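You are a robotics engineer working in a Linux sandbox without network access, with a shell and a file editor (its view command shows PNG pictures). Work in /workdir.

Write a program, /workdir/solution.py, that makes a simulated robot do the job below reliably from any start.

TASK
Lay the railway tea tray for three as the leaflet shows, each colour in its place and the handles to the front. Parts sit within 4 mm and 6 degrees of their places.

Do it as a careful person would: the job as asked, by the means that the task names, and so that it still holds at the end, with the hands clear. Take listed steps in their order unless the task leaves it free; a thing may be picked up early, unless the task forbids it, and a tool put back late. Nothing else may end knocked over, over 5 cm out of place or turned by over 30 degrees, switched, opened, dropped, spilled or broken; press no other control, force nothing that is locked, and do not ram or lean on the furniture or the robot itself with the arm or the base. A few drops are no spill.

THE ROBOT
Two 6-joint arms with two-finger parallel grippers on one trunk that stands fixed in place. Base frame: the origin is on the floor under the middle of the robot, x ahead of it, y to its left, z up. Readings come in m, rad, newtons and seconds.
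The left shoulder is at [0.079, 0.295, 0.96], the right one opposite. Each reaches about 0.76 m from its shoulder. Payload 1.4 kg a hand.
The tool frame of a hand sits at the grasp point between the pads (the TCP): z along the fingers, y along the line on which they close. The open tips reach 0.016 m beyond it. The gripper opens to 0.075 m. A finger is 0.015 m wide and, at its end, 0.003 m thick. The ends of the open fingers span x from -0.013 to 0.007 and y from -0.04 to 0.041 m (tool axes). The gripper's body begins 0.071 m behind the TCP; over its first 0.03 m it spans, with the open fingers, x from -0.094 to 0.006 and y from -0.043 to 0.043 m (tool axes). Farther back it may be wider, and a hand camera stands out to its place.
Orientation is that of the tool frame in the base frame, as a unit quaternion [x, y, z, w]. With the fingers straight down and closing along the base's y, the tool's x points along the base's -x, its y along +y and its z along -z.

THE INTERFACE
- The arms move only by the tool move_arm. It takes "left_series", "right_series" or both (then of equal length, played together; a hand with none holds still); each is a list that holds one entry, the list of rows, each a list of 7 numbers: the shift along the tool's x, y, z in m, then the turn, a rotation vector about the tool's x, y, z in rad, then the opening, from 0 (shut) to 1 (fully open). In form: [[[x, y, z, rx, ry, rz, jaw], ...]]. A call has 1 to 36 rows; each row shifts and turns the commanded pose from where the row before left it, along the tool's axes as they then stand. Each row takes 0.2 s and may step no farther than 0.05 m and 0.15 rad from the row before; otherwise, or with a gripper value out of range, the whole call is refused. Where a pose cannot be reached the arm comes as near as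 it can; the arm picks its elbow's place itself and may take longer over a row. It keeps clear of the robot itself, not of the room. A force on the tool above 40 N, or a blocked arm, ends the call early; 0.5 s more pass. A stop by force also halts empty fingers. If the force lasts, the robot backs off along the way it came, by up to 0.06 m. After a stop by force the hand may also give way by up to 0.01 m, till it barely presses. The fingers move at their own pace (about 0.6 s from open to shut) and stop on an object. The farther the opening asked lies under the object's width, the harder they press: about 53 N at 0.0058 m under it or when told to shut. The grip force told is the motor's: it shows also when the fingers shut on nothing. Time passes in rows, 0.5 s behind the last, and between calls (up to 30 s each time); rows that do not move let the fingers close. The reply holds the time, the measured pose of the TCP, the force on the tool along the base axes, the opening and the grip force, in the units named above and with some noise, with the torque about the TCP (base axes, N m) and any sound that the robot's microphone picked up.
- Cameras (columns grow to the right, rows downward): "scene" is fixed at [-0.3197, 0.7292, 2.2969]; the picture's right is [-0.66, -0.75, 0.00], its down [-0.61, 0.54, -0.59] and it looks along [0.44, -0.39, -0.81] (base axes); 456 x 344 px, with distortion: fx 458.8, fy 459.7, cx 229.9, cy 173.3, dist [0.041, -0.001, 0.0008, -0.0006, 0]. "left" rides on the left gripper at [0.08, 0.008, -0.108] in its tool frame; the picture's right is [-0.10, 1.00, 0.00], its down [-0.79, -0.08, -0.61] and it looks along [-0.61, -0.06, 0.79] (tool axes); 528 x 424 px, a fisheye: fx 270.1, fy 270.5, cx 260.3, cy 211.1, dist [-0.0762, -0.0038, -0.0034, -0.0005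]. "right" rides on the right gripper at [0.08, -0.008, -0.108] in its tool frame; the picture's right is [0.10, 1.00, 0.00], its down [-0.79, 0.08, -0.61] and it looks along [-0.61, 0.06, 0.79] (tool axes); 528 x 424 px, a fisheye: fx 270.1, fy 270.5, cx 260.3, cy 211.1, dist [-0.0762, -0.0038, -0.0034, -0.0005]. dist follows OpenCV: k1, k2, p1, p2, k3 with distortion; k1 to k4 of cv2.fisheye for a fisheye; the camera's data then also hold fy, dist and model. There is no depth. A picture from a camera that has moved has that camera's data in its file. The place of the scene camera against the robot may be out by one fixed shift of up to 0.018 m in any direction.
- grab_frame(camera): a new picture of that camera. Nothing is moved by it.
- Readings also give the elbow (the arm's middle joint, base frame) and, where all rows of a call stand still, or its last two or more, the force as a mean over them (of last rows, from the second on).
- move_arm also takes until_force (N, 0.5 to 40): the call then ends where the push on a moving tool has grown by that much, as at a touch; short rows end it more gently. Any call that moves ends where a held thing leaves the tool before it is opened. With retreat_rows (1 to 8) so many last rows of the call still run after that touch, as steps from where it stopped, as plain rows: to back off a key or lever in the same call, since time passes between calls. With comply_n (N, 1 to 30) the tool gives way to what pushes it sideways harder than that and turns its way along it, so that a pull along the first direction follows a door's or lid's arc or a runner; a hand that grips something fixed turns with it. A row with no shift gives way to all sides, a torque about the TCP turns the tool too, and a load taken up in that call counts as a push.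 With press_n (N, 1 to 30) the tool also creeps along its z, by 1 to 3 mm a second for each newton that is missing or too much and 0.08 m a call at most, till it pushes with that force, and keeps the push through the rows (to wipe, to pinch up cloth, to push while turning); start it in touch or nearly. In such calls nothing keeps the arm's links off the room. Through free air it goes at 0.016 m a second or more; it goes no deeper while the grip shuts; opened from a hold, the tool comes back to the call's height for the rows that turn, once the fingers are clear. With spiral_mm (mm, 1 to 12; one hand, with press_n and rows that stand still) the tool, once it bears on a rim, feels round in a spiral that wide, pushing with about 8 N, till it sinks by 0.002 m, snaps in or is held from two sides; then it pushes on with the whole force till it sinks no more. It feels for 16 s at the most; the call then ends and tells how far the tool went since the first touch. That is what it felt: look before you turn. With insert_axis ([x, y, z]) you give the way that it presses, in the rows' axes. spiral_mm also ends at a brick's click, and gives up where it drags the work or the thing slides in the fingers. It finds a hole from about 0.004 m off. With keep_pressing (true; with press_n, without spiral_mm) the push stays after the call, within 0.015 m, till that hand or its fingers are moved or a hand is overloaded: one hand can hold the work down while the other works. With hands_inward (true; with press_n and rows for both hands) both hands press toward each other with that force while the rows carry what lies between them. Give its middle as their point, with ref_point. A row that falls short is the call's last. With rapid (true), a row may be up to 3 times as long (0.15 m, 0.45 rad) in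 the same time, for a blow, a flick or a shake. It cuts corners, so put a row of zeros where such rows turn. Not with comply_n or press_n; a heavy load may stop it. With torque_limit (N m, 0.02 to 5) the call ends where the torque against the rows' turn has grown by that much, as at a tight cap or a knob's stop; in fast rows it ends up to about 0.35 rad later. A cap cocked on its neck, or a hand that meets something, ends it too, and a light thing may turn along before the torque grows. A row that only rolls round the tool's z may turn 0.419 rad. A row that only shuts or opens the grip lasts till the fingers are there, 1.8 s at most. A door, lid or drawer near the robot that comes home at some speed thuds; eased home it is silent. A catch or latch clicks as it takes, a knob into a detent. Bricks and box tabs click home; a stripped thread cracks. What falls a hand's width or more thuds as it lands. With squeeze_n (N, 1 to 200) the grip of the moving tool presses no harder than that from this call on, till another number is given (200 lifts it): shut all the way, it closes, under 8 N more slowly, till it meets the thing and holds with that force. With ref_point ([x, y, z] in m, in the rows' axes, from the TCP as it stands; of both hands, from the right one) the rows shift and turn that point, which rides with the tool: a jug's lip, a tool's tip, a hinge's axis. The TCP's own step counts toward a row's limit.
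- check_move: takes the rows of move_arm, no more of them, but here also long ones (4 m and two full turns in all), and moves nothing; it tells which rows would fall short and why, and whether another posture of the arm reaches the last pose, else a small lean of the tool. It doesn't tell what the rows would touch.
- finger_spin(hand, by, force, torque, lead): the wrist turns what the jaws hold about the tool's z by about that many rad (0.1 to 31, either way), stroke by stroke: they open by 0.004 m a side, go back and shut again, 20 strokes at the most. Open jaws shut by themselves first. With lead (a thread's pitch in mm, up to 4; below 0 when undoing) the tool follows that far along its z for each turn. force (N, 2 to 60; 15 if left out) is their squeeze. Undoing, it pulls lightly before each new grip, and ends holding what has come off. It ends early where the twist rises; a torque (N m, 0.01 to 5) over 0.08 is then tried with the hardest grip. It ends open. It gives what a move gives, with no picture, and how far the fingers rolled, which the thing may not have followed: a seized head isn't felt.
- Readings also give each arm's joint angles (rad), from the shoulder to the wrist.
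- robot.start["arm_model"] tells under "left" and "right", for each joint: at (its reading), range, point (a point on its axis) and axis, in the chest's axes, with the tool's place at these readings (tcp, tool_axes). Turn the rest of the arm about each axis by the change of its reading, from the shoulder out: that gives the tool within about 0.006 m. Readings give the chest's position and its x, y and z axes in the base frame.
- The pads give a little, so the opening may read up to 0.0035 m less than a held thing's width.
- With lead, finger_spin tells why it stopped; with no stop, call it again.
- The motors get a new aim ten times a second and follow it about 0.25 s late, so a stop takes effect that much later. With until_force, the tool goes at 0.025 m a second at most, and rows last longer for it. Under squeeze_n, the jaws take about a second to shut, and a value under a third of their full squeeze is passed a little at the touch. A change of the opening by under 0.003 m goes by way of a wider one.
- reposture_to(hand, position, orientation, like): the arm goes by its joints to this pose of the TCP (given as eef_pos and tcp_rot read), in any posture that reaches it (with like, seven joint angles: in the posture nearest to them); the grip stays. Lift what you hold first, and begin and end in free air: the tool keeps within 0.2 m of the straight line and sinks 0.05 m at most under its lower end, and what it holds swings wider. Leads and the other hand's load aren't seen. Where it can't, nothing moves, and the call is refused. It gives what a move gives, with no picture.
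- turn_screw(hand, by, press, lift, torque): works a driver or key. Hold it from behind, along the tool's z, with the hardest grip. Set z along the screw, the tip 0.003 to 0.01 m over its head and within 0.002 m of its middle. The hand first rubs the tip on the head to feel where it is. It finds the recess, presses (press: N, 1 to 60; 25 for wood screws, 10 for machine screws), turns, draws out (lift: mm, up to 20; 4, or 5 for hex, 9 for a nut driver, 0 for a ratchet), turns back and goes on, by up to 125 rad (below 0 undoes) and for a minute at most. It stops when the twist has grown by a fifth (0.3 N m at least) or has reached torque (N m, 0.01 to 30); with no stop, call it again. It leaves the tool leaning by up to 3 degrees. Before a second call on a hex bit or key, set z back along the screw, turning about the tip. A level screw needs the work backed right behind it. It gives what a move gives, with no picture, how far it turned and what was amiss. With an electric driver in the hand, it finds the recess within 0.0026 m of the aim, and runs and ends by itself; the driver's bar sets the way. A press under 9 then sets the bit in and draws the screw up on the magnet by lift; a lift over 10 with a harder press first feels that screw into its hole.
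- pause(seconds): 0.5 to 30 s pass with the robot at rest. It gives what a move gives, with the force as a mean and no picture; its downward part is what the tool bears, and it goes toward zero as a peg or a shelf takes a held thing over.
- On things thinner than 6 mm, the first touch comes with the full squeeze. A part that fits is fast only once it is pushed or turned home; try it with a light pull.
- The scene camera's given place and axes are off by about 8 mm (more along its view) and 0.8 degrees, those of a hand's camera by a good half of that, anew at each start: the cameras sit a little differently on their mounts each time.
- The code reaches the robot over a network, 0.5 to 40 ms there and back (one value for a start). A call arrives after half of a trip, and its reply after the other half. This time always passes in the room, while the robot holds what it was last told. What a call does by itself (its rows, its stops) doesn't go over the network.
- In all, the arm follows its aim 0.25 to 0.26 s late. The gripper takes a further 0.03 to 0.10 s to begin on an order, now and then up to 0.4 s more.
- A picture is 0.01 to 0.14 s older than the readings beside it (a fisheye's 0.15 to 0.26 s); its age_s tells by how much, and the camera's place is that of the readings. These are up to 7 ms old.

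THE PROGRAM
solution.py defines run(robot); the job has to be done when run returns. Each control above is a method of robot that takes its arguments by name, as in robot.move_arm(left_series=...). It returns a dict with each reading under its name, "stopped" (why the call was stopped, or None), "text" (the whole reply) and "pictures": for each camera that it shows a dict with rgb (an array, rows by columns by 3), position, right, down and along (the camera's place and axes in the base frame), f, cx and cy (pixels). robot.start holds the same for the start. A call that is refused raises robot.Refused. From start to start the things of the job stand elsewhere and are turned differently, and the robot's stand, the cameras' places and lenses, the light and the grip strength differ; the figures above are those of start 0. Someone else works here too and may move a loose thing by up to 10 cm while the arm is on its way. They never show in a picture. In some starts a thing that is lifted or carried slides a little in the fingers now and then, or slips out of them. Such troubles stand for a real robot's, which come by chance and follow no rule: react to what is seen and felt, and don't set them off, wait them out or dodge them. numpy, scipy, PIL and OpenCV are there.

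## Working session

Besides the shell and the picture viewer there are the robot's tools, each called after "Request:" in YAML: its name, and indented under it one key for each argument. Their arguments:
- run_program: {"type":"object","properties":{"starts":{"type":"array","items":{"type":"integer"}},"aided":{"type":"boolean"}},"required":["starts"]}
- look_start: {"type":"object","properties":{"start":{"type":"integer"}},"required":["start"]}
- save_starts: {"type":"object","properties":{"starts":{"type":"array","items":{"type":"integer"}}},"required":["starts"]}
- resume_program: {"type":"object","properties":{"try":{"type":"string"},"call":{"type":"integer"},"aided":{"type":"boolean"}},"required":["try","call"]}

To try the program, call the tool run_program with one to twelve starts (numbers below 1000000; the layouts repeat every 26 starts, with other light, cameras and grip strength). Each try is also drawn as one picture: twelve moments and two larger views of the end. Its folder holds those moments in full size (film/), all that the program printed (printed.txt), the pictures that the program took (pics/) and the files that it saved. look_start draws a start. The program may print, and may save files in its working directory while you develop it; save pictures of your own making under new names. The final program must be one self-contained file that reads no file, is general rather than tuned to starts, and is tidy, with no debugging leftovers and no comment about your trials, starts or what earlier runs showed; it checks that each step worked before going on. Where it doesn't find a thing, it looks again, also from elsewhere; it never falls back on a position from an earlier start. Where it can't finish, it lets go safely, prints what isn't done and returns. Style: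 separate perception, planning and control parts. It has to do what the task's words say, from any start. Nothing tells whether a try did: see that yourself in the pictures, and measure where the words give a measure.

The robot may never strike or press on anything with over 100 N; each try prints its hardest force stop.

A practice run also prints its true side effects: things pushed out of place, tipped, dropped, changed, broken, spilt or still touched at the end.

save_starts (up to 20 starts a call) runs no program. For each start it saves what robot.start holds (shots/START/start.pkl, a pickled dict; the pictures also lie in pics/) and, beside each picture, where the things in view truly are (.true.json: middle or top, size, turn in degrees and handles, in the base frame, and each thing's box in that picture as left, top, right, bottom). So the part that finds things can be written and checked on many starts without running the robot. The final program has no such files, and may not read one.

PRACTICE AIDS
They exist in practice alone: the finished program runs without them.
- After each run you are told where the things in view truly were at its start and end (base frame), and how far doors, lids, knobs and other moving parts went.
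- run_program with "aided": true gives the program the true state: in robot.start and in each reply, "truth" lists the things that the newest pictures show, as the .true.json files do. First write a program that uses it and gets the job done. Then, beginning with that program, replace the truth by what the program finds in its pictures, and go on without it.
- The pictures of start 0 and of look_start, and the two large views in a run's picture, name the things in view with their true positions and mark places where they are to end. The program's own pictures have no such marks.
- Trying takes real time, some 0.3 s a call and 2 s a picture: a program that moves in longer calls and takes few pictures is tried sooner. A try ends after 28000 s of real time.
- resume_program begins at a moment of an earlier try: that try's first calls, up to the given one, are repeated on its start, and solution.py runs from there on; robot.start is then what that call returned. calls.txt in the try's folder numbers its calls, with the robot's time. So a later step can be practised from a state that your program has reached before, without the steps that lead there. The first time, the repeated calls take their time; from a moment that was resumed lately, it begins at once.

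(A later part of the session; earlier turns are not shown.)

```bash
cd /workdir && wc -l src/*.py && cat src/a_geometry.py src/b_things.py src/c_arm.py
```

```text
  105 src/a_geometry.py
  209 src/b_things.py
   97 src/c_arm.py
  206 src/d_views.py
  125 src/e_calib.py
  152 src/f_parts.py
  215 src/g_scene.py
  179 src/k_plan.py
  199 src/l_moves.py
  180 src/m_control.py
  124 src/n_scout.py
  156 src/o_worker.py
   92 src/p_job.py
 2039 total
"""Lays the railway tea tray as its leaflet shows.

The hand cameras are first calibrated on the tray and on their own fingers.
Each part is then found, gripped, measured in the hand and lowered into its
seat, and the result is checked in a picture before the next part is fetched.

Parts of the file: geometry, the things of the job, the arm, perception,
planning, control and the job itself. Lengths are in m and angles in rad.
"""
import itertools
from contextlib import suppress
from dataclasses import dataclass, field
from functools import partial

import cv2
import numpy as np
from scipy.spatial.transform import Rotation

# ---------------------------------------------------------------------------
# Geometry: poses are 4 x 4 matrices
# ---------------------------------------------------------------------------

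X, Y, Z = np.eye(3)
DEG = np.pi / 180


def pose(position=(0, 0, 0), turn=(0, 0, 0)):
    """The pose with this position and this rotation vector."""
    result = np.eye(4)
    result[:3, :3] = cv2.Rodrigues(np.array(turn, float))[0]
    result[:3, 3] = position
    return result


def turned(axis, angles):
    """The turn about an axis by one angle, or by each of many."""
    x, y, z = axis
    cross = np.array([[0, -z, y, 0], [z, 0, -x, 0], [-y, x, 0, 0], [0, 0, 0, 0]])
    angles = np.asarray(angles)[..., None, None]
    return np.eye(4) + np.sin(angles) * cross + (1 - np.cos(angles)) * (cross @ cross)


def inverse(frame):
    result = np.eye(4)
    result[:3, :3] = frame[:3, :3].T
    result[:3, 3] = -frame[:3, 3] @ frame[:3, :3]
    return result


def carry(frame, points):
    """Points given in a frame, expressed in that frame's parent."""
    return np.asarray(points) @ frame[:3, :3].T + frame[:3, 3]


def turn_of(frame):
    return Rotation.from_matrix(frame[:3, :3]).as_rotvec()


def yaw_of(frame):
    return np.arctan2(frame[1, 0] - frame[0, 1], frame[0, 0] + frame[1, 1])


def tilt_of(frames):
    return np.arccos(np.clip(frames[..., 2, 2], -1, 1))


def upright(frame):
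    return pose(frame[:3, 3], Z * yaw_of(frame))


def shifted(frames, shift):
    result = frames.copy()
    result[..., :3, 3] += shift
    return result


def lifted(frames, height):
    return shifted(frames, Z * height)


def length(vectors):
    return np.linalg.norm(vectors, axis=-1)


def unit(vectors):
    return vectors / (length(vectors)[..., None] + 1e-12)


def wrapped(angle):
    return (angle + np.pi) % (2 * np.pi) - np.pi


def between(start, end, share):
    """The pose that lies this share of the straight way from start to end."""
    result = start @ pose(turn=share * turn_of(inverse(start) @ end))
    result[:3, 3] += share * (end - start)[:3, 3]
    return result


def spokes(count):
    """Level unit vectors, evenly spread over a full turn."""
    angles = np.linspace(0, 2 * np.pi, count, endpoint=False)
    return np.stack([np.cos(angles), np.sin(angles), 0 * angles], axis=1)


# ---------------------------------------------------------------------------
# The things of the job. A thing's frame lies in the middle of its foot, z up.
# ---------------------------------------------------------------------------

TABLE_Z = 0.74
TABLE_BOUNDS = np.array([[-0.22, -0.66], [0.51, 0.66]])  # about the tray

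TRAY_HALF = np.array([0.098, 0.1453])
TRAY_TOP, TRAY_BOTTOM, DECK, WELL_FLOOR = 0.0243, 0.0025, 0.017, 0.01
LABEL = np.array([[0.042, 0.0197, 0.018], [0.068, 0.11, 0.018]])
WELL_RADIUS = 0.029
WELLS = {"left": (-0.026, 0.092), "middle": (-0.026, 0.0), "right": (-0.026, -0.092), "back": (0.052, -0.046)}

LEAFLET_HALF = 0.21
LEAFLET_RISE = np.array([0.149, 0, 0.265])  # from the middle of its lower edge to that of the upper
LEAFLET_DEPTH = 0.2


@dataclass(frozen=True)
class Paint:
    """A range of colours, measured against the table's colour; the hue is in degrees."""
    hue: float
    hue_width: float
    strength: tuple
    light: tuple = (0.08, 2.0)

    def covers(self, colour):
        red, green, blue = np.moveaxis(np.log(colour + 0.02), -1, 0)
        hue, strength = np.arctan2(blue - green, red - green), np.hypot(blue - green, red - green)
        light = colour.mean(axis=-1)
        return ((np.abs(wrapped(hue - self.hue * DEG)) <= self.hue_width * DEG)
                & (self.strength[0] <= strength) & (strength < self.strength[1])
                & (self.light[0] < light) & (light < self.light[1]))


RED, GREEN, BLACK = Paint(-2, 18, (0.4, 3)), Paint(-142, 25, (0.25, 3)), Paint(0, 180, (0, 0.25), (0.05, 0.45))
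BRASS, COPPER = Paint(-78, 14, (0.4, 4)), Paint(-45, 15, (0.5, 3))
SILVER = Paint(112, 35, (0.045, 0.25), (0.3, 1.25))
PURPLE, SUGAR, TINT = Paint(50, 30, (0.1, 1.5)), Paint(-57, 14, (0.25, 0.9), (0.2, 1.2)), Paint(-170, 35, (0.04, 0.25))
WHITE, GREY = Paint(0, 180, (0, 0.15), (0.7, 3)), Paint(0, 180, (0, 0.2), (0.25, 0.85))
TEA, TABLE = Paint(0, 180, (0, 1), (0.05, 0.7)), Paint(0, 180, (0, 0.05), (0.65, 1.5))

# Mixes of red, green and blue in which an edge may show.
ANY, BRIGHTER, REDDER = np.zeros(3), np.array([0.3, 0.5, 0.2]), np.array([1.0, 0, -1.0])
# Ways across a circular edge, as (outward, upward).
OUT, UP, DOWN = (1, 0), (0, 1), (0, -1)
# Arcs of a circle, by how squarely they face the eye.
NEAR, FAR, WHOLE = (0.1, 1), (-1, 0.1), (-1, 1)


def mm(*values):
    return np.array(values, float) / 1000


@dataclass(frozen=True, eq=False)
class Shape:
    """A turned part. Its profile, circles and handle are given as (radius, height)."""
    profile: np.ndarray
    circles: list  # each with its arc, the way across it and the mix of colours that rises that way
    grip: float  # the height at which it is held
    width: float  # between the fingers
    rest: float  # its height over the foot of what it is seated in
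    sink: float  # how deep it goes into its seat
    play: float  # the gap all round its foot as it enters the seat
    proof: float  # a share of its outline that the empty seat never shows
    pinch: float = 0.0  # how far beyond the TCP it is held, to keep the fingertips off what is below
    handle: np.ndarray = field(default_factory=mm)  # stands out along x
    pattern: list = field(default_factory=list)  # the corners of dark patches on its wall
    opaque: bool = True

    @property
    def height(self):
        return self.profile[-1, 1]

    @property
    def is_close_fit(self):
        return self.play < 0.002

    @property
    def lying(self):
        """Its pose on its side, with its top toward x and its middle over the origin."""
        flare = np.arctan2(*(self.profile[1:] - self.profile[0]).T).max()
        return pose(np.cos(flare) * np.array([-self.height / 2, 0, self.profile[0, 0]]), Y * (np.pi / 2 - flare))


def all_round(corners, count):
    return [carry(turned(Z, (index + 0.5) * 2 * np.pi / count), corners) for index in range(count)]


PART_RADIUS, WIRE_RADIUS = 0.0295, 0.0028
POT = Shape(mm((28, 0), (28, 51)),
            [(mm(27.8, 0.4), NEAR, OUT, ANY), (mm(28, 51), FAR, OUT, ANY), (mm(24.6, 51), WHOLE, OUT, BRIGHTER),
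             (mm(28, 43), NEAR, UP, BRIGHTER), (mm(28, 35.3), NEAR, DOWN, BRIGHTER)],
            grip=0.038, width=0.0555, rest=0, sink=DECK - WELL_FLOOR, play=0.001, proof=0.3)
LID = Shape(mm((23, 0), (23, 7.4), (28.3, 7.4), (29.4, 11.6), (7.7, 16.1), (8.8, 28), (8, 31.3)),
            [(mm(28.3, 7.4), NEAR, OUT, ANY), (mm(29.4, 11.6), WHOLE, OUT, ANY),
             (mm(7.7, 16.1), NEAR, OUT, BRIGHTER), (mm(8, 31.3), FAR, OUT, BRIGHTER)],
            grip=0.024, width=0.017, rest=0.044, sink=0.008, play=0.0013, proof=0.55, pinch=0.008)
HOLDER = Shape(mm((27.7, 0), (27.7, 8), (26.2, 14), (27.3, 17), (29.2, 54)),
               [(mm(27.7, 0.5), NEAR, OUT, ANY), (mm(29.2, 54), FAR, OUT, ANY), (mm(27.1, 54), NEAR, OUT, BRIGHTER),
                (mm(28.8, 45.9), NEAR, UP, BRIGHTER), (mm(28.8, 43.9), NEAR, DOWN, BRIGHTER),
                (mm(27.5, 20.4), NEAR, UP, BRIGHTER), (mm(27.5, 18.5), NEAR, DOWN, BRIGHTER)],
               grip=0.043, width=0.057, rest=0, sink=DECK - WELL_FLOOR, play=0.001, proof=0.3,
               handle=mm((32, 49.3), (48.7, 51.7), (54.7, 46.1), (52.1, 28.1), (47.6, 24.4), (31, 21.5)),
               pattern=all_round(mm((28.8, 0, 41.2), (27.8, 4.7, 32.1), (27.6, 0, 23), (27.8, -4.7, 32.1)), 12))
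GLASS = Shape(mm((22.6, 0), (28.1, 91.7)),
              [(mm(22.5, 0), NEAR, OUT, ANY), (mm(27.6, 91.7), WHOLE, OUT, ANY)],
              grip=0.081, width=0.055, rest=0.009, sink=0.047, play=0.004, proof=0.5, opaque=False)
INFUSER = Shape(mm((17.7, 0), (20.9, 40.2), (23.9, 55.1), (28.9, 55.1), (28.9, 66.3)),
                [(mm(17.7, 0), NEAR, OUT, ANY), (mm(28.9, 55.1), NEAR, OUT, ANY), (mm(28.9, 66.3), FAR, OUT, ANY),
                 (mm(21.9, 66.3), WHOLE, OUT, BRIGHTER), (mm(20.9, 40.2), NEAR, DOWN, BRIGHTER)],
                grip=0.062, width=0.0575, rest=0.0362, sink=0.056, play=0.006, proof=0.5, pinch=0.008)


@dataclass(frozen=True, eq=False)
class Kind:
    name: str
    shape: Shape
    marks: list  # circles along which a paint shows
    wall: Paint = None  # what shows when it lies on its side


def holder(name, inside, outside):
    return Kind(f"{name} holder", HOLDER, [(mm(10, 56), inside), (mm(21, 56), inside), (mm(18, 15), outside)],
                inside)


def infuser(name, paint):
    return Kind(f"{name} infuser", INFUSER, [(mm(25, 67), paint), (mm(10, 67), TEA)], paint)


SUGAR_POT = Kind("sugar pot", POT, [(mm(7, 46), SUGAR), (mm(26, 52), WHITE), (mm(28, 22), WHITE)], PURPLE)
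POT_LID = Kind("lid", LID, [(mm(4, 24), PURPLE), (mm(21, 12), WHITE)])
TEA_GLASS = Kind("glass", GLASS, [(mm(20, 92), TINT), (mm(17, 40), TINT), (mm(15, 4), TINT)], TINT)
HOLDERS = {"left": holder("silver", SILVER, GREY), "middle": holder("brass", BRASS, BRASS),
           "right": holder("copper", COPPER, COPPER)}
INFUSERS = {"left": infuser("green", GREEN), "middle": infuser("black", BLACK), "right": infuser("red", RED)}


@dataclass(frozen=True, eq=False)
class Seat:
    """The place of a part: in a well of the tray, or in the part of another seat."""
    kind: Kind
    well: str
    below: "Seat" = None

    @property
    def name(self):
        return f"{self.kind.name} ({self.well} well)"

    @property
    def frame(self):
        """Its pose on the tray, turned so that a handle points to the front."""
        if self.below:
            return self.below.frame @ pose(Z * self.kind.shape.rest)
        return pose((*WELLS[self.well], WELL_FLOOR), Z * np.pi)


def leaflet_steps():
    pot = Seat(SUGAR_POT, "back")
    holders = [Seat(kind, well) for well, kind in HOLDERS.items()]
    glasses = [Seat(TEA_GLASS, seat.well, seat) for seat in holders]
    infusers = [Seat(INFUSERS[seat.well], seat.well, seat) for seat in glasses]
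    return [pot, Seat(POT_LID, "back", pot), *holders, *glasses, *infusers]


SEATS = leaflet_steps()


@dataclass(eq=False)
class Part:
    kind: Kind
    frame: np.ndarray = None  # where it was last seen
    missing: bool = True
    lost: bool = True  # it is nowhere near that place
    seat: Seat = None  # set once it has been seen to sit there
    failures: list = field(default_factory=list)  # hands and tool poses with which moving it went wrong

    def seen_at(self, frame):
        self.frame, self.missing, self.lost = frame, False, False

    @property
    def shape(self):
        return self.kind.shape

    @property
    def middle(self):
        return carry(self.frame, Z * self.shape.height / 2)

    @property
    def is_lying(self):
        return tilt_of(self.frame) > 45 * DEG

    @property
    def stance(self):
        """The pose for which it is gripped: a slight tilt is left to the closing fingers."""
        hold = pose(Z * self.shape.grip)
        return self.frame if self.is_lying else upright(self.frame @ hold) @ inverse(hold)

    @property
    def posts(self):
        """Upright cylinders (x, y, top, radius) that cover it."""
        if self.is_lying:
            axis = carry(self.frame, np.linspace(Z * 0.018, Z * (self.shape.height - 0.018), 3))
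            return [[*point + Z * PART_RADIUS, 0.034] for point in axis]
        handle = [[*carry(self.frame, mm(48, 0, 52)), 0.01]] if self.shape is HOLDER else []
        return [[*carry(self.frame, Z * self.shape.height), PART_RADIUS], *handle]


# ---------------------------------------------------------------------------
# The arm: kinematics, and how the real arm departs from them
# ---------------------------------------------------------------------------

SIDES = {"left": 1, "right": -1}
UPPER_ARM = 0.264
FOREARM = np.array([0.245, 0, 0.06])
STRAIGHT_ELBOW = -np.arctan2(FOREARM[0], FOREARM[2])
WRIST = 0.074
SHOULDER = 0.02
LINKS = [(0, 0, 0), SHOULDER * X, UPPER_ARM * Z, FOREARM, WRIST * X, (0, 0, 0)]
JOINT_AXES = [Z, Y, Y, Y, Z, X]
JOINT_LOW = np.array([-2.58, -1.535, -1.535, -1.535, -1.535, -2.059])
JOINT_HIGH = np.array([2.58, 2.059, 1.483, 1.535, 1.535, 2.059])
TOOL = pose((0.1663, 0, -0.044), Y * np.pi / 2)
FULL_OPENING = 0.075
BACKLASH = np.array([0.0027, 0.0005, 0, 0.0002, 0.001, 0.001])


def arm_base(side):
    return np.array([0.06, 0.3 * SIDES[side], 0.96])


def tool_pose(side, joints):
    result = pose(arm_base(side))
    for link, axis, angles in zip(LINKS, JOINT_AXES, np.moveaxis(joints, -1, 0)):
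        result = result @ pose(link) @ turned(axis, angles)
    return result @ TOOL


def joints_for(side, tools):
    """The joint angles for one or many tool poses; NaN where the arm is too short."""
    hand = tools @ inverse(TOOL)
    x, y, z = np.moveaxis(hand[..., :3, 3] - arm_base(side), -1, 0)
    swing = np.arctan2(y, x)
    cos, sin = np.cos(swing)[..., None], np.sin(swing)[..., None]
    ahead = cos * hand[..., 0, :3] + sin * hand[..., 1, :3]
    aside = cos * hand[..., 1, :3] - sin * hand[..., 0, :3]
    pitch = np.arctan2(-hand[..., 2, 0], ahead[..., 0])
    yaw = np.arcsin(np.clip(aside[..., 0], -1, 1))
    roll = np.arctan2(-aside[..., 2], aside[..., 1])
    out = np.hypot(x, y) - SHOULDER - WRIST * np.cos(pitch)
    up = z + WRIST * np.sin(pitch)
    fore = length(FOREARM)
    stretch = (out ** 2 + up ** 2 - UPPER_ARM ** 2 - fore ** 2) / (2 * UPPER_ARM * fore)
    bend = np.arccos(np.where(np.abs(stretch) <= 1, stretch, np.nan))
    lift = np.arctan2(out, up) - np.arctan2(fore * np.sin(bend), UPPER_ARM + fore * stretch)
    elbow = bend + STRAIGHT_ELBOW
    return np.stack([swing, lift, elbow, pitch - lift - elbow, yaw, roll], axis=-1)


def camera_mount(side):
    """The hand camera's pose in the tool frame, as designed."""
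    position = np.array([0.0798, 0.0077 * SIDES[side], -0.1078])
    along = unit(np.array([-0.6094, -0.0598 * SIDES[side], 0.7906]))
    right = unit(np.cross(along, Z))
    mount = pose(position)
    mount[:3, :3] = np.stack([right, np.cross(along, right), along], axis=1)
    return mount


class ArmErrors:
    """Turns what the motors read into where the tool and its camera really are.

    The values are the shift and turn of the camera on its mount, an offset for
    each joint, the shift and lean of the arm's base, and the sag of the wrist.
    """
    USUAL = np.array([0] * 6 + [0, 0.012, 0, 0, 0, 0] + [0, 0, -0.004, 0, -0.015, 0.004])
    SPREAD = np.array([0.006] * 3 + [0.012] * 3 + [0.008, 0.015, 0.015, 0.045, 0.03, 0.02]
                      + [0.01] * 3 + [0.004, 0.008, 0.004])

    def __init__(self, side, values=USUAL):
        self.side = side
        self.values = np.array(values, float)
        shift, turn = self.values[:3], self.values[3:6]
        self.designed_mount = camera_mount(side)
        self.mount = pose(turn=turn) @ self.designed_mount
        self.mount[:3, 3] = self.designed_mount[:3, 3] + shift
        base = arm_base(side)
        self.footing = pose(base + self.values[12:15], [*self.values[15:17], 0]) @ pose(-base)

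    def true_joints(self, joints, heading):
        """The angles of the links; heading tells which way each motor last turned."""
        result = joints + self.values[6:12] - BACKLASH * heading
        result[3] += self.values[17] * np.cos(joints[1:4].sum())
        return result

    def true_tool(self, joints, heading):
        return self.footing @ tool_pose(self.side, self.true_joints(joints, heading))

    def motor_joints(self, tools):
        """The readings at which the tool really has these poses, backlash aside."""
        result = joints_for(self.side, inverse(self.footing) @ tools) - self.values[6:12]
        result[..., 3] -= self.values[17] * np.cos(result[..., 1:4].sum(axis=-1))
        return result
```

```bash
cd /workdir && cat src/d_views.py src/e_calib.py
```

```text
# ---------------------------------------------------------------------------
# Perception: pictures, and fitting the outline of a known thing to them
# ---------------------------------------------------------------------------

# Corners of a finger in the tool frame, y counted outward from its pad.
FINGER = np.array([(-54.8, 1, -52.1), (-4.4, 0, 15.3), (5.5, 0, 13.2), (6.3, 2.6, 12.4), (6.9, 7.3, -15.3),
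                   (5.3, 25.4, -54.2), (7, 25, -72), (-70, 25, -75), (-70, 0, -75)]) / 1000


def sample(image, pixels):
    """The image's values at these (column, row) places; zero outside it."""
    places = np.nan_to_num(pixels, nan=-9).reshape(-1, 2).astype(np.float32)
    count = len(places)
    grid = np.pad(places, ((0, 256 - count % 256), (0, 0))).reshape(-1, 256, 2)
    values = cv2.remap(image, grid, None, cv2.INTER_LINEAR)
    return values.reshape(-1, *image.shape[2:])[:count].reshape(pixels.shape[:-1] + image.shape[2:])


class Fisheye:
    def __init__(self, picture):
        self.focal = np.array([picture["f"], picture["fy"]])
        self.centre = np.array([picture["cx"] + 0.5, picture["cy"] + 0.3])
        self.factors = [*picture["dist"][::-1], 1]
        rows, columns = picture["rgb"].shape[:2]
        flat = (np.dstack(np.meshgrid(range(columns), range(rows))) - self.centre) / self.focal
        angles = np.linspace(0, 1.4, 300)
        angle = np.interp(length(flat), self.bent(angles), angles)[..., None]
        self.rays = np.dstack([unit(flat) * np.sin(angle), np.cos(angle)]).astype(np.float32)
        self.lit = angle[..., 0] < 1.085

    def bent(self, angle):
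        return angle * np.polyval(self.factors, angle * angle)

    def pixels(self, points):
        across = np.hypot(points[..., 0], points[..., 1]) + 1e-12
        scale = self.bent(np.minimum(np.arctan2(across, points[..., 2]), 1.4)) / across
        return points[..., :2] * scale[..., None] * self.focal + self.centre


class View:
    """A hand camera's picture, with its colours given in parts of the table's colour."""

    def __init__(self, rgb, lens, errors, joints, heading, opening):
        self.lens, self.joints, self.heading, self.opening = lens, joints, heading, opening
        self.side = errors.side
        self.place(errors)
        smooth = cv2.GaussianBlur(rgb.astype(np.float32), (0, 0), 0.6)
        self.colour = smooth / self.table_colour(smooth)
        self.gain = cv2.GaussianBlur(self.colour.mean(axis=-1), (0, 0), 5).clip(0.25, 1) ** -0.5  # for edges in shade

    def place(self, errors):
        """Works out where the camera was, and which pixels the hand leaves clear."""
        self.tool = errors.true_tool(self.joints, self.heading)
        self.camera = self.tool @ errors.mount
        self.eye = self.camera[:3, 3]
        hand = np.zeros(self.lens.lit.shape, np.uint8)
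        body = [np.array(list(itertools.product((-0.06, 0.007), (y - 0.013, y + 0.013), (-0.068, -0.16))))
                for y in (-0.039, -0.013, 0.013, 0.039)]
        for corners in (self.finger(1), self.finger(-1), *body):
            ridges = np.linspace(corners[:, None], corners[None], 5).reshape(-1, 3)
            pixels = self.pixels(carry(self.tool, ridges)).round().astype(np.int32)
            cv2.fillConvexPoly(hand, cv2.convexHull(pixels), 1)
        clear = (self.lens.lit & (hand == 0)).astype(np.float32)
        self.clear = cv2.erode(clear, np.ones((5, 5)), borderValue=0)

    def finger(self, sign):
        return (FINGER + Y * self.opening / 2) * [1, sign, 1]

    def pixels(self, points):
        return self.lens.pixels(carry(inverse(self.camera), points))

    def colours_at(self, points):
        """The colours seen toward these points, and whether the hand leaves them clear."""
        pixels = self.pixels(points)
        return sample(self.colour, pixels), sample(self.clear, pixels) > 0.99

    def table_colour(self, rgb):
        rays = self.lens.rays[::4, ::4] @ self.camera[:3, :3].T
        hits = self.eye + rays * (TABLE_Z - self.eye[2]) / np.minimum(rays[..., 2:], -1e-6)
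        on_table = (np.abs(hits[..., :2] - [0.62, -0.05]) < [0.3, 0.6]).all(axis=-1)
        clear = self.clear[::4, ::4] > 0
        colours = rgb[::4, ::4][clear & on_table if (clear & on_table).sum() > 100 else clear]
        light = colours[:, 1] > 0.6 * np.percentile(colours[:, 1], 90)
        return np.maximum(np.median(colours[light], axis=0), 1) if light.any() else np.ones(3, "f4")


@dataclass
class Outline:
    """Points on a thing's edges, in the thing's frame."""
    points: np.ndarray
    along: np.ndarray  # the direction of the edge
    across: np.ndarray  # a direction that crosses it
    change: np.ndarray  # the mix of colours that rises that way; zeros if any change will do

    @staticmethod
    def of(pieces):
        pieces = [np.broadcast_arrays(*piece) for piece in pieces]
        return Outline(*(np.concatenate(column) for column in zip(*pieces)))

    def without(self, unwanted):
        return Outline(self.points[~unwanted], self.along[~unwanted], self.across[~unwanted], self.change[~unwanted])


@dataclass
class Fit:
    frame: np.ndarray
    information: np.ndarray  # what the edges tell of a shift and turn in the thing's frame
    matched: float  # outline points that lie on an edge; faint edges count less
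    shown: int  # outline points in view

    @property
    def share(self):
        return self.matched / max(self.shown, 1)


def freedom_about(axes, pivot, shifts, turns):
    """Moves of a thing, as columns in its own frame: shifts along these axes and turns about them through a pivot."""
    moves = [[*axis * shift, 0, 0, 0] for axis, shift in zip(axes, shifts)]
    return np.transpose(moves + [[*np.cross(pivot, axis) * turn, *axis * turn] for axis, turn in zip(axes, turns)])


def straight_edge(start, end, across, change, spacing):
    count = max(2, int(length(end - start) / spacing))
    return np.linspace(start, end, count + 2)[1:-1], unit(end - start), across, change


def edge_strength(view, pixels, step, change):
    """How strong an edge shows between the pixels a step before and a step after these."""
    rise = sample(view.colour, pixels + step) - sample(view.colour, pixels - step)
    squares, brighter = np.einsum("...c,...c->...", rise, rise), rise @ np.full(3, 1 / 3, np.float32)
    strength = np.where(change.any(axis=-1), np.einsum("...c,...c->...", rise, change),
                        np.sqrt(np.abs(2.25 * squares - 5.75 * brighter ** 2)))  # hue counts more than light
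    return strength * sample(view.gain, pixels) * (sample(view.clear, pixels) > 0.99)


def edge_weight(strength):
    return strength / (np.abs(strength) + 0.1)


def nearest_edges(view, pixels, normals, change, reach):
    """How far along each normal the likeliest edge lies, in pixels, and a weight for it."""
    steps = np.arange(-reach - 0.5, reach + 0.6, 0.5)
    strength = edge_strength(view, pixels[:, None] + normals[:, None] * steps[:, None], normals[:, None], change[:, None])
    before, peak, after = strength[:, :-2], strength[:, 1:-1], strength[:, 2:]
    weight = edge_weight(peak) * ((peak >= before) & (peak > after) & (peak > 0.018) & (before * after != 0))
    best = np.arange(len(pixels)), (weight / (1 + (steps[1:-1] / reach) ** 2)).argmax(axis=1)
    curve = np.minimum(before[best] - 2 * peak[best] + after[best], -1e-6)
    return steps[1:-1][best[1]] + np.clip((before[best] - after[best]) / curve, -1, 1) / 4, weight[best]


def outline_in(view, frame, outline):
    """An outline's pixels and normals, and how a small shift and turn of the thing move the pixels."""
    points = carry(frame, outline.points)
    pixels = view.pixels(points)
    flow = np.stack([view.pixels(points + 1e-5 * axis) - pixels for axis in frame[:3, :3].T], 2) / 1e-5
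    normals = unit(np.einsum("nij,nj->ni", flow, outline.along)[:, ::-1] * [1, -1])
    normals *= np.where(np.einsum("ni,nij,nj->n", normals, flow, outline.across) < 0, -1, 1)[:, None]
    return pixels, normals, np.dstack([flow, np.cross(outline.points[:, None], flow)])


def scan_outline(view, outline, frame, freedom):
    """The move, in parts of the freedom, that lays an outline on the strongest edges.

    Guesses are scattered over all likely moves, then ever closer round the best ones.
    """
    pixels, normals, flow = outline_in(view, frame, outline)
    dice = np.random.default_rng(0)
    best = np.zeros((1, freedom.shape[1]))
    for count, spread, span in ((1500, 1.3, 2.5), (800, 0.5, 2), (400, 0.2, 1.5), (300, 0.08, 1)):
        moves = np.vstack([best, np.resize(best, (count, best.shape[1])) + dice.normal(0, spread, (count, best.shape[1]))])
        places = pixels + np.moveaxis(flow @ freedom @ moves.T, -1, 0)
        worth = edge_weight(edge_strength(view, places, normals * span, outline.change)).sum(axis=1)
        best = moves[np.argsort(0.004 * len(pixels) * length(moves) ** 2 - worth)[:count // 50]]
    return best[0]


def fit_outline(views, outline_from, frame, freedom, reaches, guess=0.0):
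    """Moves a thing till its outline lies on the edges in the pictures.

    outline_from(view, frame) gives the outline. The columns of freedom are the
    moves (shift and turn) that are to be expected, and guess is a mix of them to
    begin with. Edges are sought within each of the reaches, in pixels, in turn.
    """
    moved = guess + np.zeros(freedom.shape[1])
    frame = frame @ pose(*np.split(freedom @ moved, 2))
    for reach in reaches:
        found = []
        for view in views:
            outline = outline_from(view, frame)
            pixels, normals, flow = outline_in(view, frame, outline)
            gaps, weights = nearest_edges(view, pixels, normals, outline.change, reach)
            shown = sample(view.clear, pixels) > 0.99
            found.append((np.einsum("ni,nij->nj", normals, flow)[shown], gaps[shown], weights[shown]))
        slopes, gaps, weights = (np.concatenate(column) for column in zip(*found))
        effect, misses = slopes @ freedom, gaps
        for width in np.geomspace(reach, max(0.6, reach / 5), 8):
            trust = weights / (1 + (misses / width) ** 2) ** 2 / width ** 2
            step = np.linalg.solve(effect.T * trust @ effect + np.eye(len(moved)),
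                                   effect.T @ (trust * gaps) - moved)
            misses = gaps - effect @ step
        moved += step
        frame = frame @ pose(*np.split(freedom @ step, 2))
    matched = np.clip(weights * 4 - 0.8, 0, 1) @ (np.abs(misses) < 0.9)
    return Fit(frame, slopes.T * trust @ slopes, matched, len(gaps))


# ---------------------------------------------------------------------------
# Perception: the tray and the fingers, and calibrating the arms on them
# ---------------------------------------------------------------------------

def tray_outline(view, frame):
    eye = carry(inverse(frame), view.eye)
    pieces = []
    for axis, sign in itertools.product((0, 1), (1, -1)):
        out, along = sign * np.eye(3)[axis], np.eye(3)[1 - axis]
        beyond = eye @ out - TRAY_HALF[axis]
        if abs(beyond) > 0.01:
            middle = out * TRAY_HALF[axis] + Z * (TRAY_BOTTOM if beyond > 0 else TRAY_TOP)
            half = along * TRAY_HALF[1 - axis]
            pieces.append(straight_edge(middle - half, middle + half, out, BRIGHTER, 0.008))
        extent = (LABEL[1] - LABEL[0]) / 2
        middle, half = LABEL.mean(axis=0) + out * extent, along * extent
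        pieces.append(straight_edge(middle - half, middle + half, -out, BRIGHTER, 0.006))
    outward = spokes(32)
    for well in WELLS.values():
        rim = [*well, DECK] + outward * WELL_RADIUS
        facing = (unit(eye - rim) * outward).sum(axis=1)
        for arc, change in ((facing > 0.12, REDDER), (facing < -0.12, X)):
            pieces.append((rim[arc], np.cross(Z, outward[arc]), outward[arc], change))
    return Outline.of(pieces)


def finger_outline(view, _frame):
    pieces = []
    for sign in (1, -1):
        corners = view.finger(sign)
        for first, across, spacing in ((0, -sign * Y, 0.004), (2, Z, 0.001),
                                       (3, sign * Y, 0.002), (4, sign * Y, 0.004)):
            pieces.append(straight_edge(corners[first], corners[first + 1], across, BRIGHTER, spacing))
    return Outline.of(pieces)


def search_tray(views):
    """The tray's rough pose: a wood-coloured oblong with table all round it, or None."""
    cell = 0.005
    x, y = np.meshgrid(np.arange(0.1, 0.95, cell), np.arange(-0.65, 0.65, cell), indexing="ij")
    wood = np.zeros(x.shape, np.float32)
    for view in views:
        pixels = view.pixels(np.dstack([x, y, 0 * x + TABLE_Z + DECK]))
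        red, green, _ = np.moveaxis(sample(view.colour, pixels), -1, 0)
        wood += np.where((green < 0.55) & (red > 1.1 * green), 1, -1) * sample(view.clear, pixels)
    offsets = np.dstack([*np.meshgrid(*[np.arange(-42, 43) * cell] * 2, indexing="ij"), np.zeros((85, 85))])
    best, frame = 0.25, None
    for yaw in np.arange(-40, 41, 5) * DEG:
        outside = (np.abs(carry(turned(Z, -yaw), offsets)[..., :2]) - TRAY_HALF).max(axis=-1)
        pattern = (outside < 0) * 1.0 - ((outside > 0.008) & (outside < 0.035))
        score = cv2.filter2D(np.clip(wood, -1, 1), -1, pattern / np.abs(pattern).sum())
        at = np.unravel_index(score.argmax(), score.shape)
        if score[at] > best:
            best, frame = score[at], pose((x[at], y[at], TABLE_Z), Z * yaw)
    return frame


class Calibration:
    """The errors of both arms and the pose of the tray, from all sightings so far."""
    TRAY_NOISE = np.array([0.0005] * 3 + [0.0015] * 3)
    FINGER_NOISE = np.array([0.0003] * 3 + [0.003] * 3)

    def __init__(self):
        self.errors = {side: ArmErrors(side) for side in SIDES}
        self.tray = None
        self.tray_sightings = []
        self.finger_sightings = {}

    @staticmethod
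    def whitener(fit, noise):
        covariance = np.linalg.inv(fit.information + np.eye(6)) + np.diag(noise ** 2)
        return np.linalg.inv(np.linalg.cholesky(covariance))

    def sight_fingers(self, views):
        """Finds a hand's open fingers in several of its pictures."""
        first = views[0]
        for view in views:
            view.camera, view.clear = first.camera, view.lens.lit.astype(np.float32)
        fit = fit_outline(views, finger_outline, first.tool, np.diag([0.008] * 3 + [0.012] * 3),
                          (30, 20, 12, 6, 3, 2, 2))
        if fit.share > 0.25:
            self.finger_sightings[first.side] = (inverse(first.camera) @ fit.frame,
                                                 self.whitener(fit, self.FINGER_NOISE))
            self.solve()
        for view in views:
            view.place(self.errors[view.side])
        return fit.share > 0.25

    def sight_tray(self, view, rough=False):
        reaches = (30, 20, 12, 6, 3, 2, 2) if rough else (6, 3, 2, 2)
        fit = fit_outline([view], tray_outline, self.tray, np.diag([0.02] * 3 + [0.06] * 3), reaches)
        good = fit.matched > 80 and fit.share > 0.5
        if good:
            self.tray_sightings.append((view.side, view.joints, view.heading, inverse(view.camera) @ fit.frame,
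                                        self.whitener(fit, self.TRAY_NOISE)))
        return good

    def unpack(self, values):
        errors = {side: ArmErrors(side, part) for side, part in zip(SIDES, np.split(values[3:], 2))}
        return errors, pose((*values[:2], TABLE_Z), Z * values[2])

    def misfits(self, values):
        errors, tray = self.unpack(values)
        gaps = [(errors[side].mount @ seen, whitener) for side, (seen, whitener) in self.finger_sightings.items()]
        for side, joints, heading, seen, whitener in self.tray_sightings:
            camera = errors[side].true_tool(joints, heading) @ errors[side].mount
            gaps.append((inverse(tray) @ camera @ seen, whitener))
        return np.array([whitener @ np.r_[gap[:3, 3], turn_of(gap)] for gap, whitener in gaps])

    def solve(self):
        tray = np.eye(4) if self.tray is None else self.tray
        values = np.concatenate([tray[:2, 3], [yaw_of(tray)], *(self.errors[side].values for side in SIDES)])
        usual = np.r_[values[:3], ArmErrors.USUAL, ArmErrors.USUAL]
        spread = np.r_[0.1, 0.1, 0.3, ArmErrors.SPREAD, ArmErrors.SPREAD]
        for width in (1000, 20, 6):
            misfits = self.misfits(values)
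            trust = np.repeat(1 / (1 + (length(misfits) / width) ** 2), 6)
            effect = np.array([(self.misfits(values + step) - misfits).ravel() for step in np.diag(spread) * 1e-4]) / 1e-4
            values = values - spread * np.linalg.solve(effect * trust @ effect.T + np.eye(len(values)),
                                                       effect @ (trust * misfits.ravel()) + (values - usual) / spread)
        self.errors, tray = self.unpack(values)
        if self.tray is not None:
            self.tray = tray
```

```bash
cd /workdir && cat src/f_parts.py
```

```text
# ---------------------------------------------------------------------------
# Perception: the parts and the leaflet
# ---------------------------------------------------------------------------

def hidden_by(shape, eye, points):
    """Which points a part hides from an eye; all is given in the part's frame."""
    rays = unit(eye - points)
    ways = ((Z * shape.height / 2 - points) * rays).sum(axis=1)[:, None] + np.linspace(-0.055, 0.055, 36)
    passed = points[:, None] + rays[:, None] * ways[..., None]
    radius = np.interp(passed[..., 2], shape.profile[:, 1], shape.profile[:, 0], left=0, right=0)
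    return ((length(passed[..., :2]) < radius - 0.0002) & (ways > 0.001)).any(axis=1)


def hidden_among(parts, eye, points):
    hidden = np.zeros(len(points), bool)
    for part in parts:
        if (length(np.cross(part.middle - eye, unit(points - eye))) < 0.055).any():
            back = inverse(part.frame)
            hidden |= hidden_by(part.shape, carry(back, eye), carry(back, points))
    return hidden


def circle_edges(shape, eye):
    for (radius, height), arc, way, change in shape.circles:
        out = spokes(60 if radius > 0.015 else 30)
        facing = (unit(eye[:2] - out[:, :2] * radius) * out[:, :2]).sum(axis=1)
        out = out[(arc[0] <= facing) & (facing <= arc[1])]
        yield out * radius + Z * height, np.cross(Z, out), out * way[0] + Z * way[1], change


def side_edges(shape, eye):
    """The lines along which the eye grazes a part's wall."""
    for (low_radius, low), (high_radius, high) in itertools.pairwise(shape.profile):
        if high - low > 0.007:
            cosine = (low_radius + (high_radius - low_radius) * (eye[2] - low) / (high - low)) / length(eye[:2])
            for sign in (1, -1) if abs(cosine) < 0.9 else ():
                out = turned(Z, np.arctan2(eye[1], eye[0]) + sign * np.arccos(cosine))[:3, 0]
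                yield straight_edge(out * low_radius + Z * low, out * high_radius + Z * high, out, ANY, 0.003)


def handle_edges(shape, eye):
    for start, end in itertools.pairwise(X * radius + Z * height for radius, height in shape.handle):
        across = unit(np.cross(end - start, eye - start))
        for out in (across, -across):
            yield straight_edge(start + out * WIRE_RADIUS, end + out * WIRE_RADIUS, out, ANY, 0.003)


def pattern_edges(shape, eye):
    for corners in shape.pattern:
        middle = corners.mean(axis=0)
        if unit(middle[:2]) @ unit(eye - middle)[:2] > 0.25:
            for start, end in zip(corners, np.roll(corners, 1, axis=0)):
                yield straight_edge(start, end, (start + end) / 2 - middle, BRIGHTER, 0.003)


ROUND_EDGES, TURNING_EDGES = (circle_edges, side_edges), (handle_edges, pattern_edges)


def part_outline(shape, view, frame, sources=ROUND_EDGES + TURNING_EDGES):
    eye = carry(inverse(frame), view.eye)
    outline = Outline.of([edge for source in sources for edge in source(shape, eye)])
    return outline.without(hidden_by(shape, eye, outline.points))


def turn_to_handle(views, outline_from, frame, most):
    """The turn about its axis that lays a part's handle and pattern along edges in the pictures."""
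    def support(yaw):
        trial, found = frame @ turned(Z, yaw), 0
        for view in views:
            outline = outline_from(view, trial)
            pixels, normals, _ = outline_in(view, trial, outline)
            across, along = (edge_strength(view, pixels, 1.5 * step, outline.change)
                             for step in (normals, normals[:, ::-1] * [1, -1]))
            found += ((across - np.abs(along)) / (np.abs(across) + np.abs(along) + 0.04)).sum()
        return found - 8 * min(abs(yaw) / 0.4, 1)

    return turned(Z, max(np.arange(-most, most, 1.5 * DEG), key=support))


def nearness(view, points):
    """A weight for what a picture shows of these places: more when near and seen from above."""
    way = view.eye - points
    return np.clip(unit(way)[..., 2] - 0.15, 0, 0.5) / 0.5 * np.minimum(0.35 / length(way), 1.3) ** 2


def likeness(views, kind, frame, others):
    """How well the colours at a pose match a kind (0 to 1), and in about how many good views."""
    shares, seen = [], 0
    for (radius, height), paint in kind.marks:
        ring = spokes(24) * radius + Z * height
        points, matched, shown = carry(frame, ring), 0, 0
        on_wall = radius >= np.interp(height, *kind.shape.profile.T[::-1])
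        for view in views:
            colours, clear = view.colours_at(points)
            clear &= ~hidden_among(others, view.eye, points)
            if on_wall:
                clear &= ~hidden_by(kind.shape, carry(inverse(frame), view.eye), ring)
            weights = clear * nearness(view, points)
            matched, shown = matched + weights @ paint.covers(colours), shown + weights.sum()
        shares.append((matched + 0.25) / (shown + 0.5))
        seen += shown / len(ring) / len(kind.marks)
    return np.prod(shares) ** (1 / len(shares)), seen


def likely_places(views, kinds, ground, cell):
    """For each kind, the places of a grid of ground points where its colours show best."""
    scores = {kind: 1 for kind in kinds}
    offsets = length(np.dstack(np.meshgrid(*[np.arange(-9, 10) * cell] * 2)))
    for height in {circle[1] for kind in kinds for circle, _ in kind.marks}:
        marks = [(kind, circle[0], paint) for kind in kinds for circle, paint in kind.marks if circle[1] == height]
        matched, shown = {paint: np.zeros(ground.shape[:2]) for _, _, paint in marks}, 0.2
        for view in views:
            colours, clear = view.colours_at(ground + Z * height)
            weights = clear * nearness(view, ground + Z * height)
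            shown = shown + weights
            for paint in matched:
                matched[paint][clear] += weights[clear] * paint.covers(colours[clear])
        for kind, radius, paint in marks:
            ring = np.maximum(1 - np.abs(offsets - radius) / cell, 0)
            share = cv2.filter2D(matched[paint] / shown, -1, ring / ring.sum())
            scores[kind] = scores[kind] * np.maximum(share, 0) ** (1 / len(kind.marks))
    places = {}
    for kind, score in scores.items():
        peaks = (score == cv2.dilate(score, np.ones((15, 15)))) & (score > 0.25)
        places[kind] = ground[peaks][np.argsort(-score[peaks])]
    return places


def search_leaflet(views, tray):
    """The pose of the leaflet behind the tray: a sheet that is lighter than what is round it, or None."""
    up = unit(LEAFLET_RISE)
    sides = [straight_edge(LEAFLET_RISE - Y * LEAFLET_HALF, LEAFLET_RISE + Y * LEAFLET_HALF, up, ANY, 0.04),
             straight_edge(-Y * LEAFLET_HALF + Z * 0.004, Y * LEAFLET_HALF + Z * 0.004, -up, ANY, 0.06)]
    sides += [straight_edge(out * LEAFLET_HALF, out * LEAFLET_HALF + LEAFLET_RISE, out, ANY, 0.03) for out in (Y, -Y)]
    border = Outline.of(sides)
    shifts = np.array(list(itertools.product(np.arange(0.08, 0.33, 0.006), np.arange(-0.22, 0.22, 0.006), [0])))
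    best, frame = 0.04, None
    for yaw in np.arange(-16, 17, 2) * DEG:
        contrast, shown = 0, 20
        for view in views:
            (inner, inner_clear), (outer, outer_clear) = (
                view.colours_at(carry(tray, shifts[:, None] + carry(turned(Z, yaw), border.points + way * border.across)))
                for way in (-0.005, 0.005))
            clear = inner_clear & outer_clear
            contrast = contrast + (np.clip(inner[..., 2] - outer[..., 2], -0.15, 0.15) * clear).sum(axis=1)
            shown = shown + clear.sum(axis=1)
        scores = contrast / shown
        if scores.max() > best:
            best, frame = scores.max(), tray @ pose(shifts[scores.argmax()], Z * yaw)
    return frame
```

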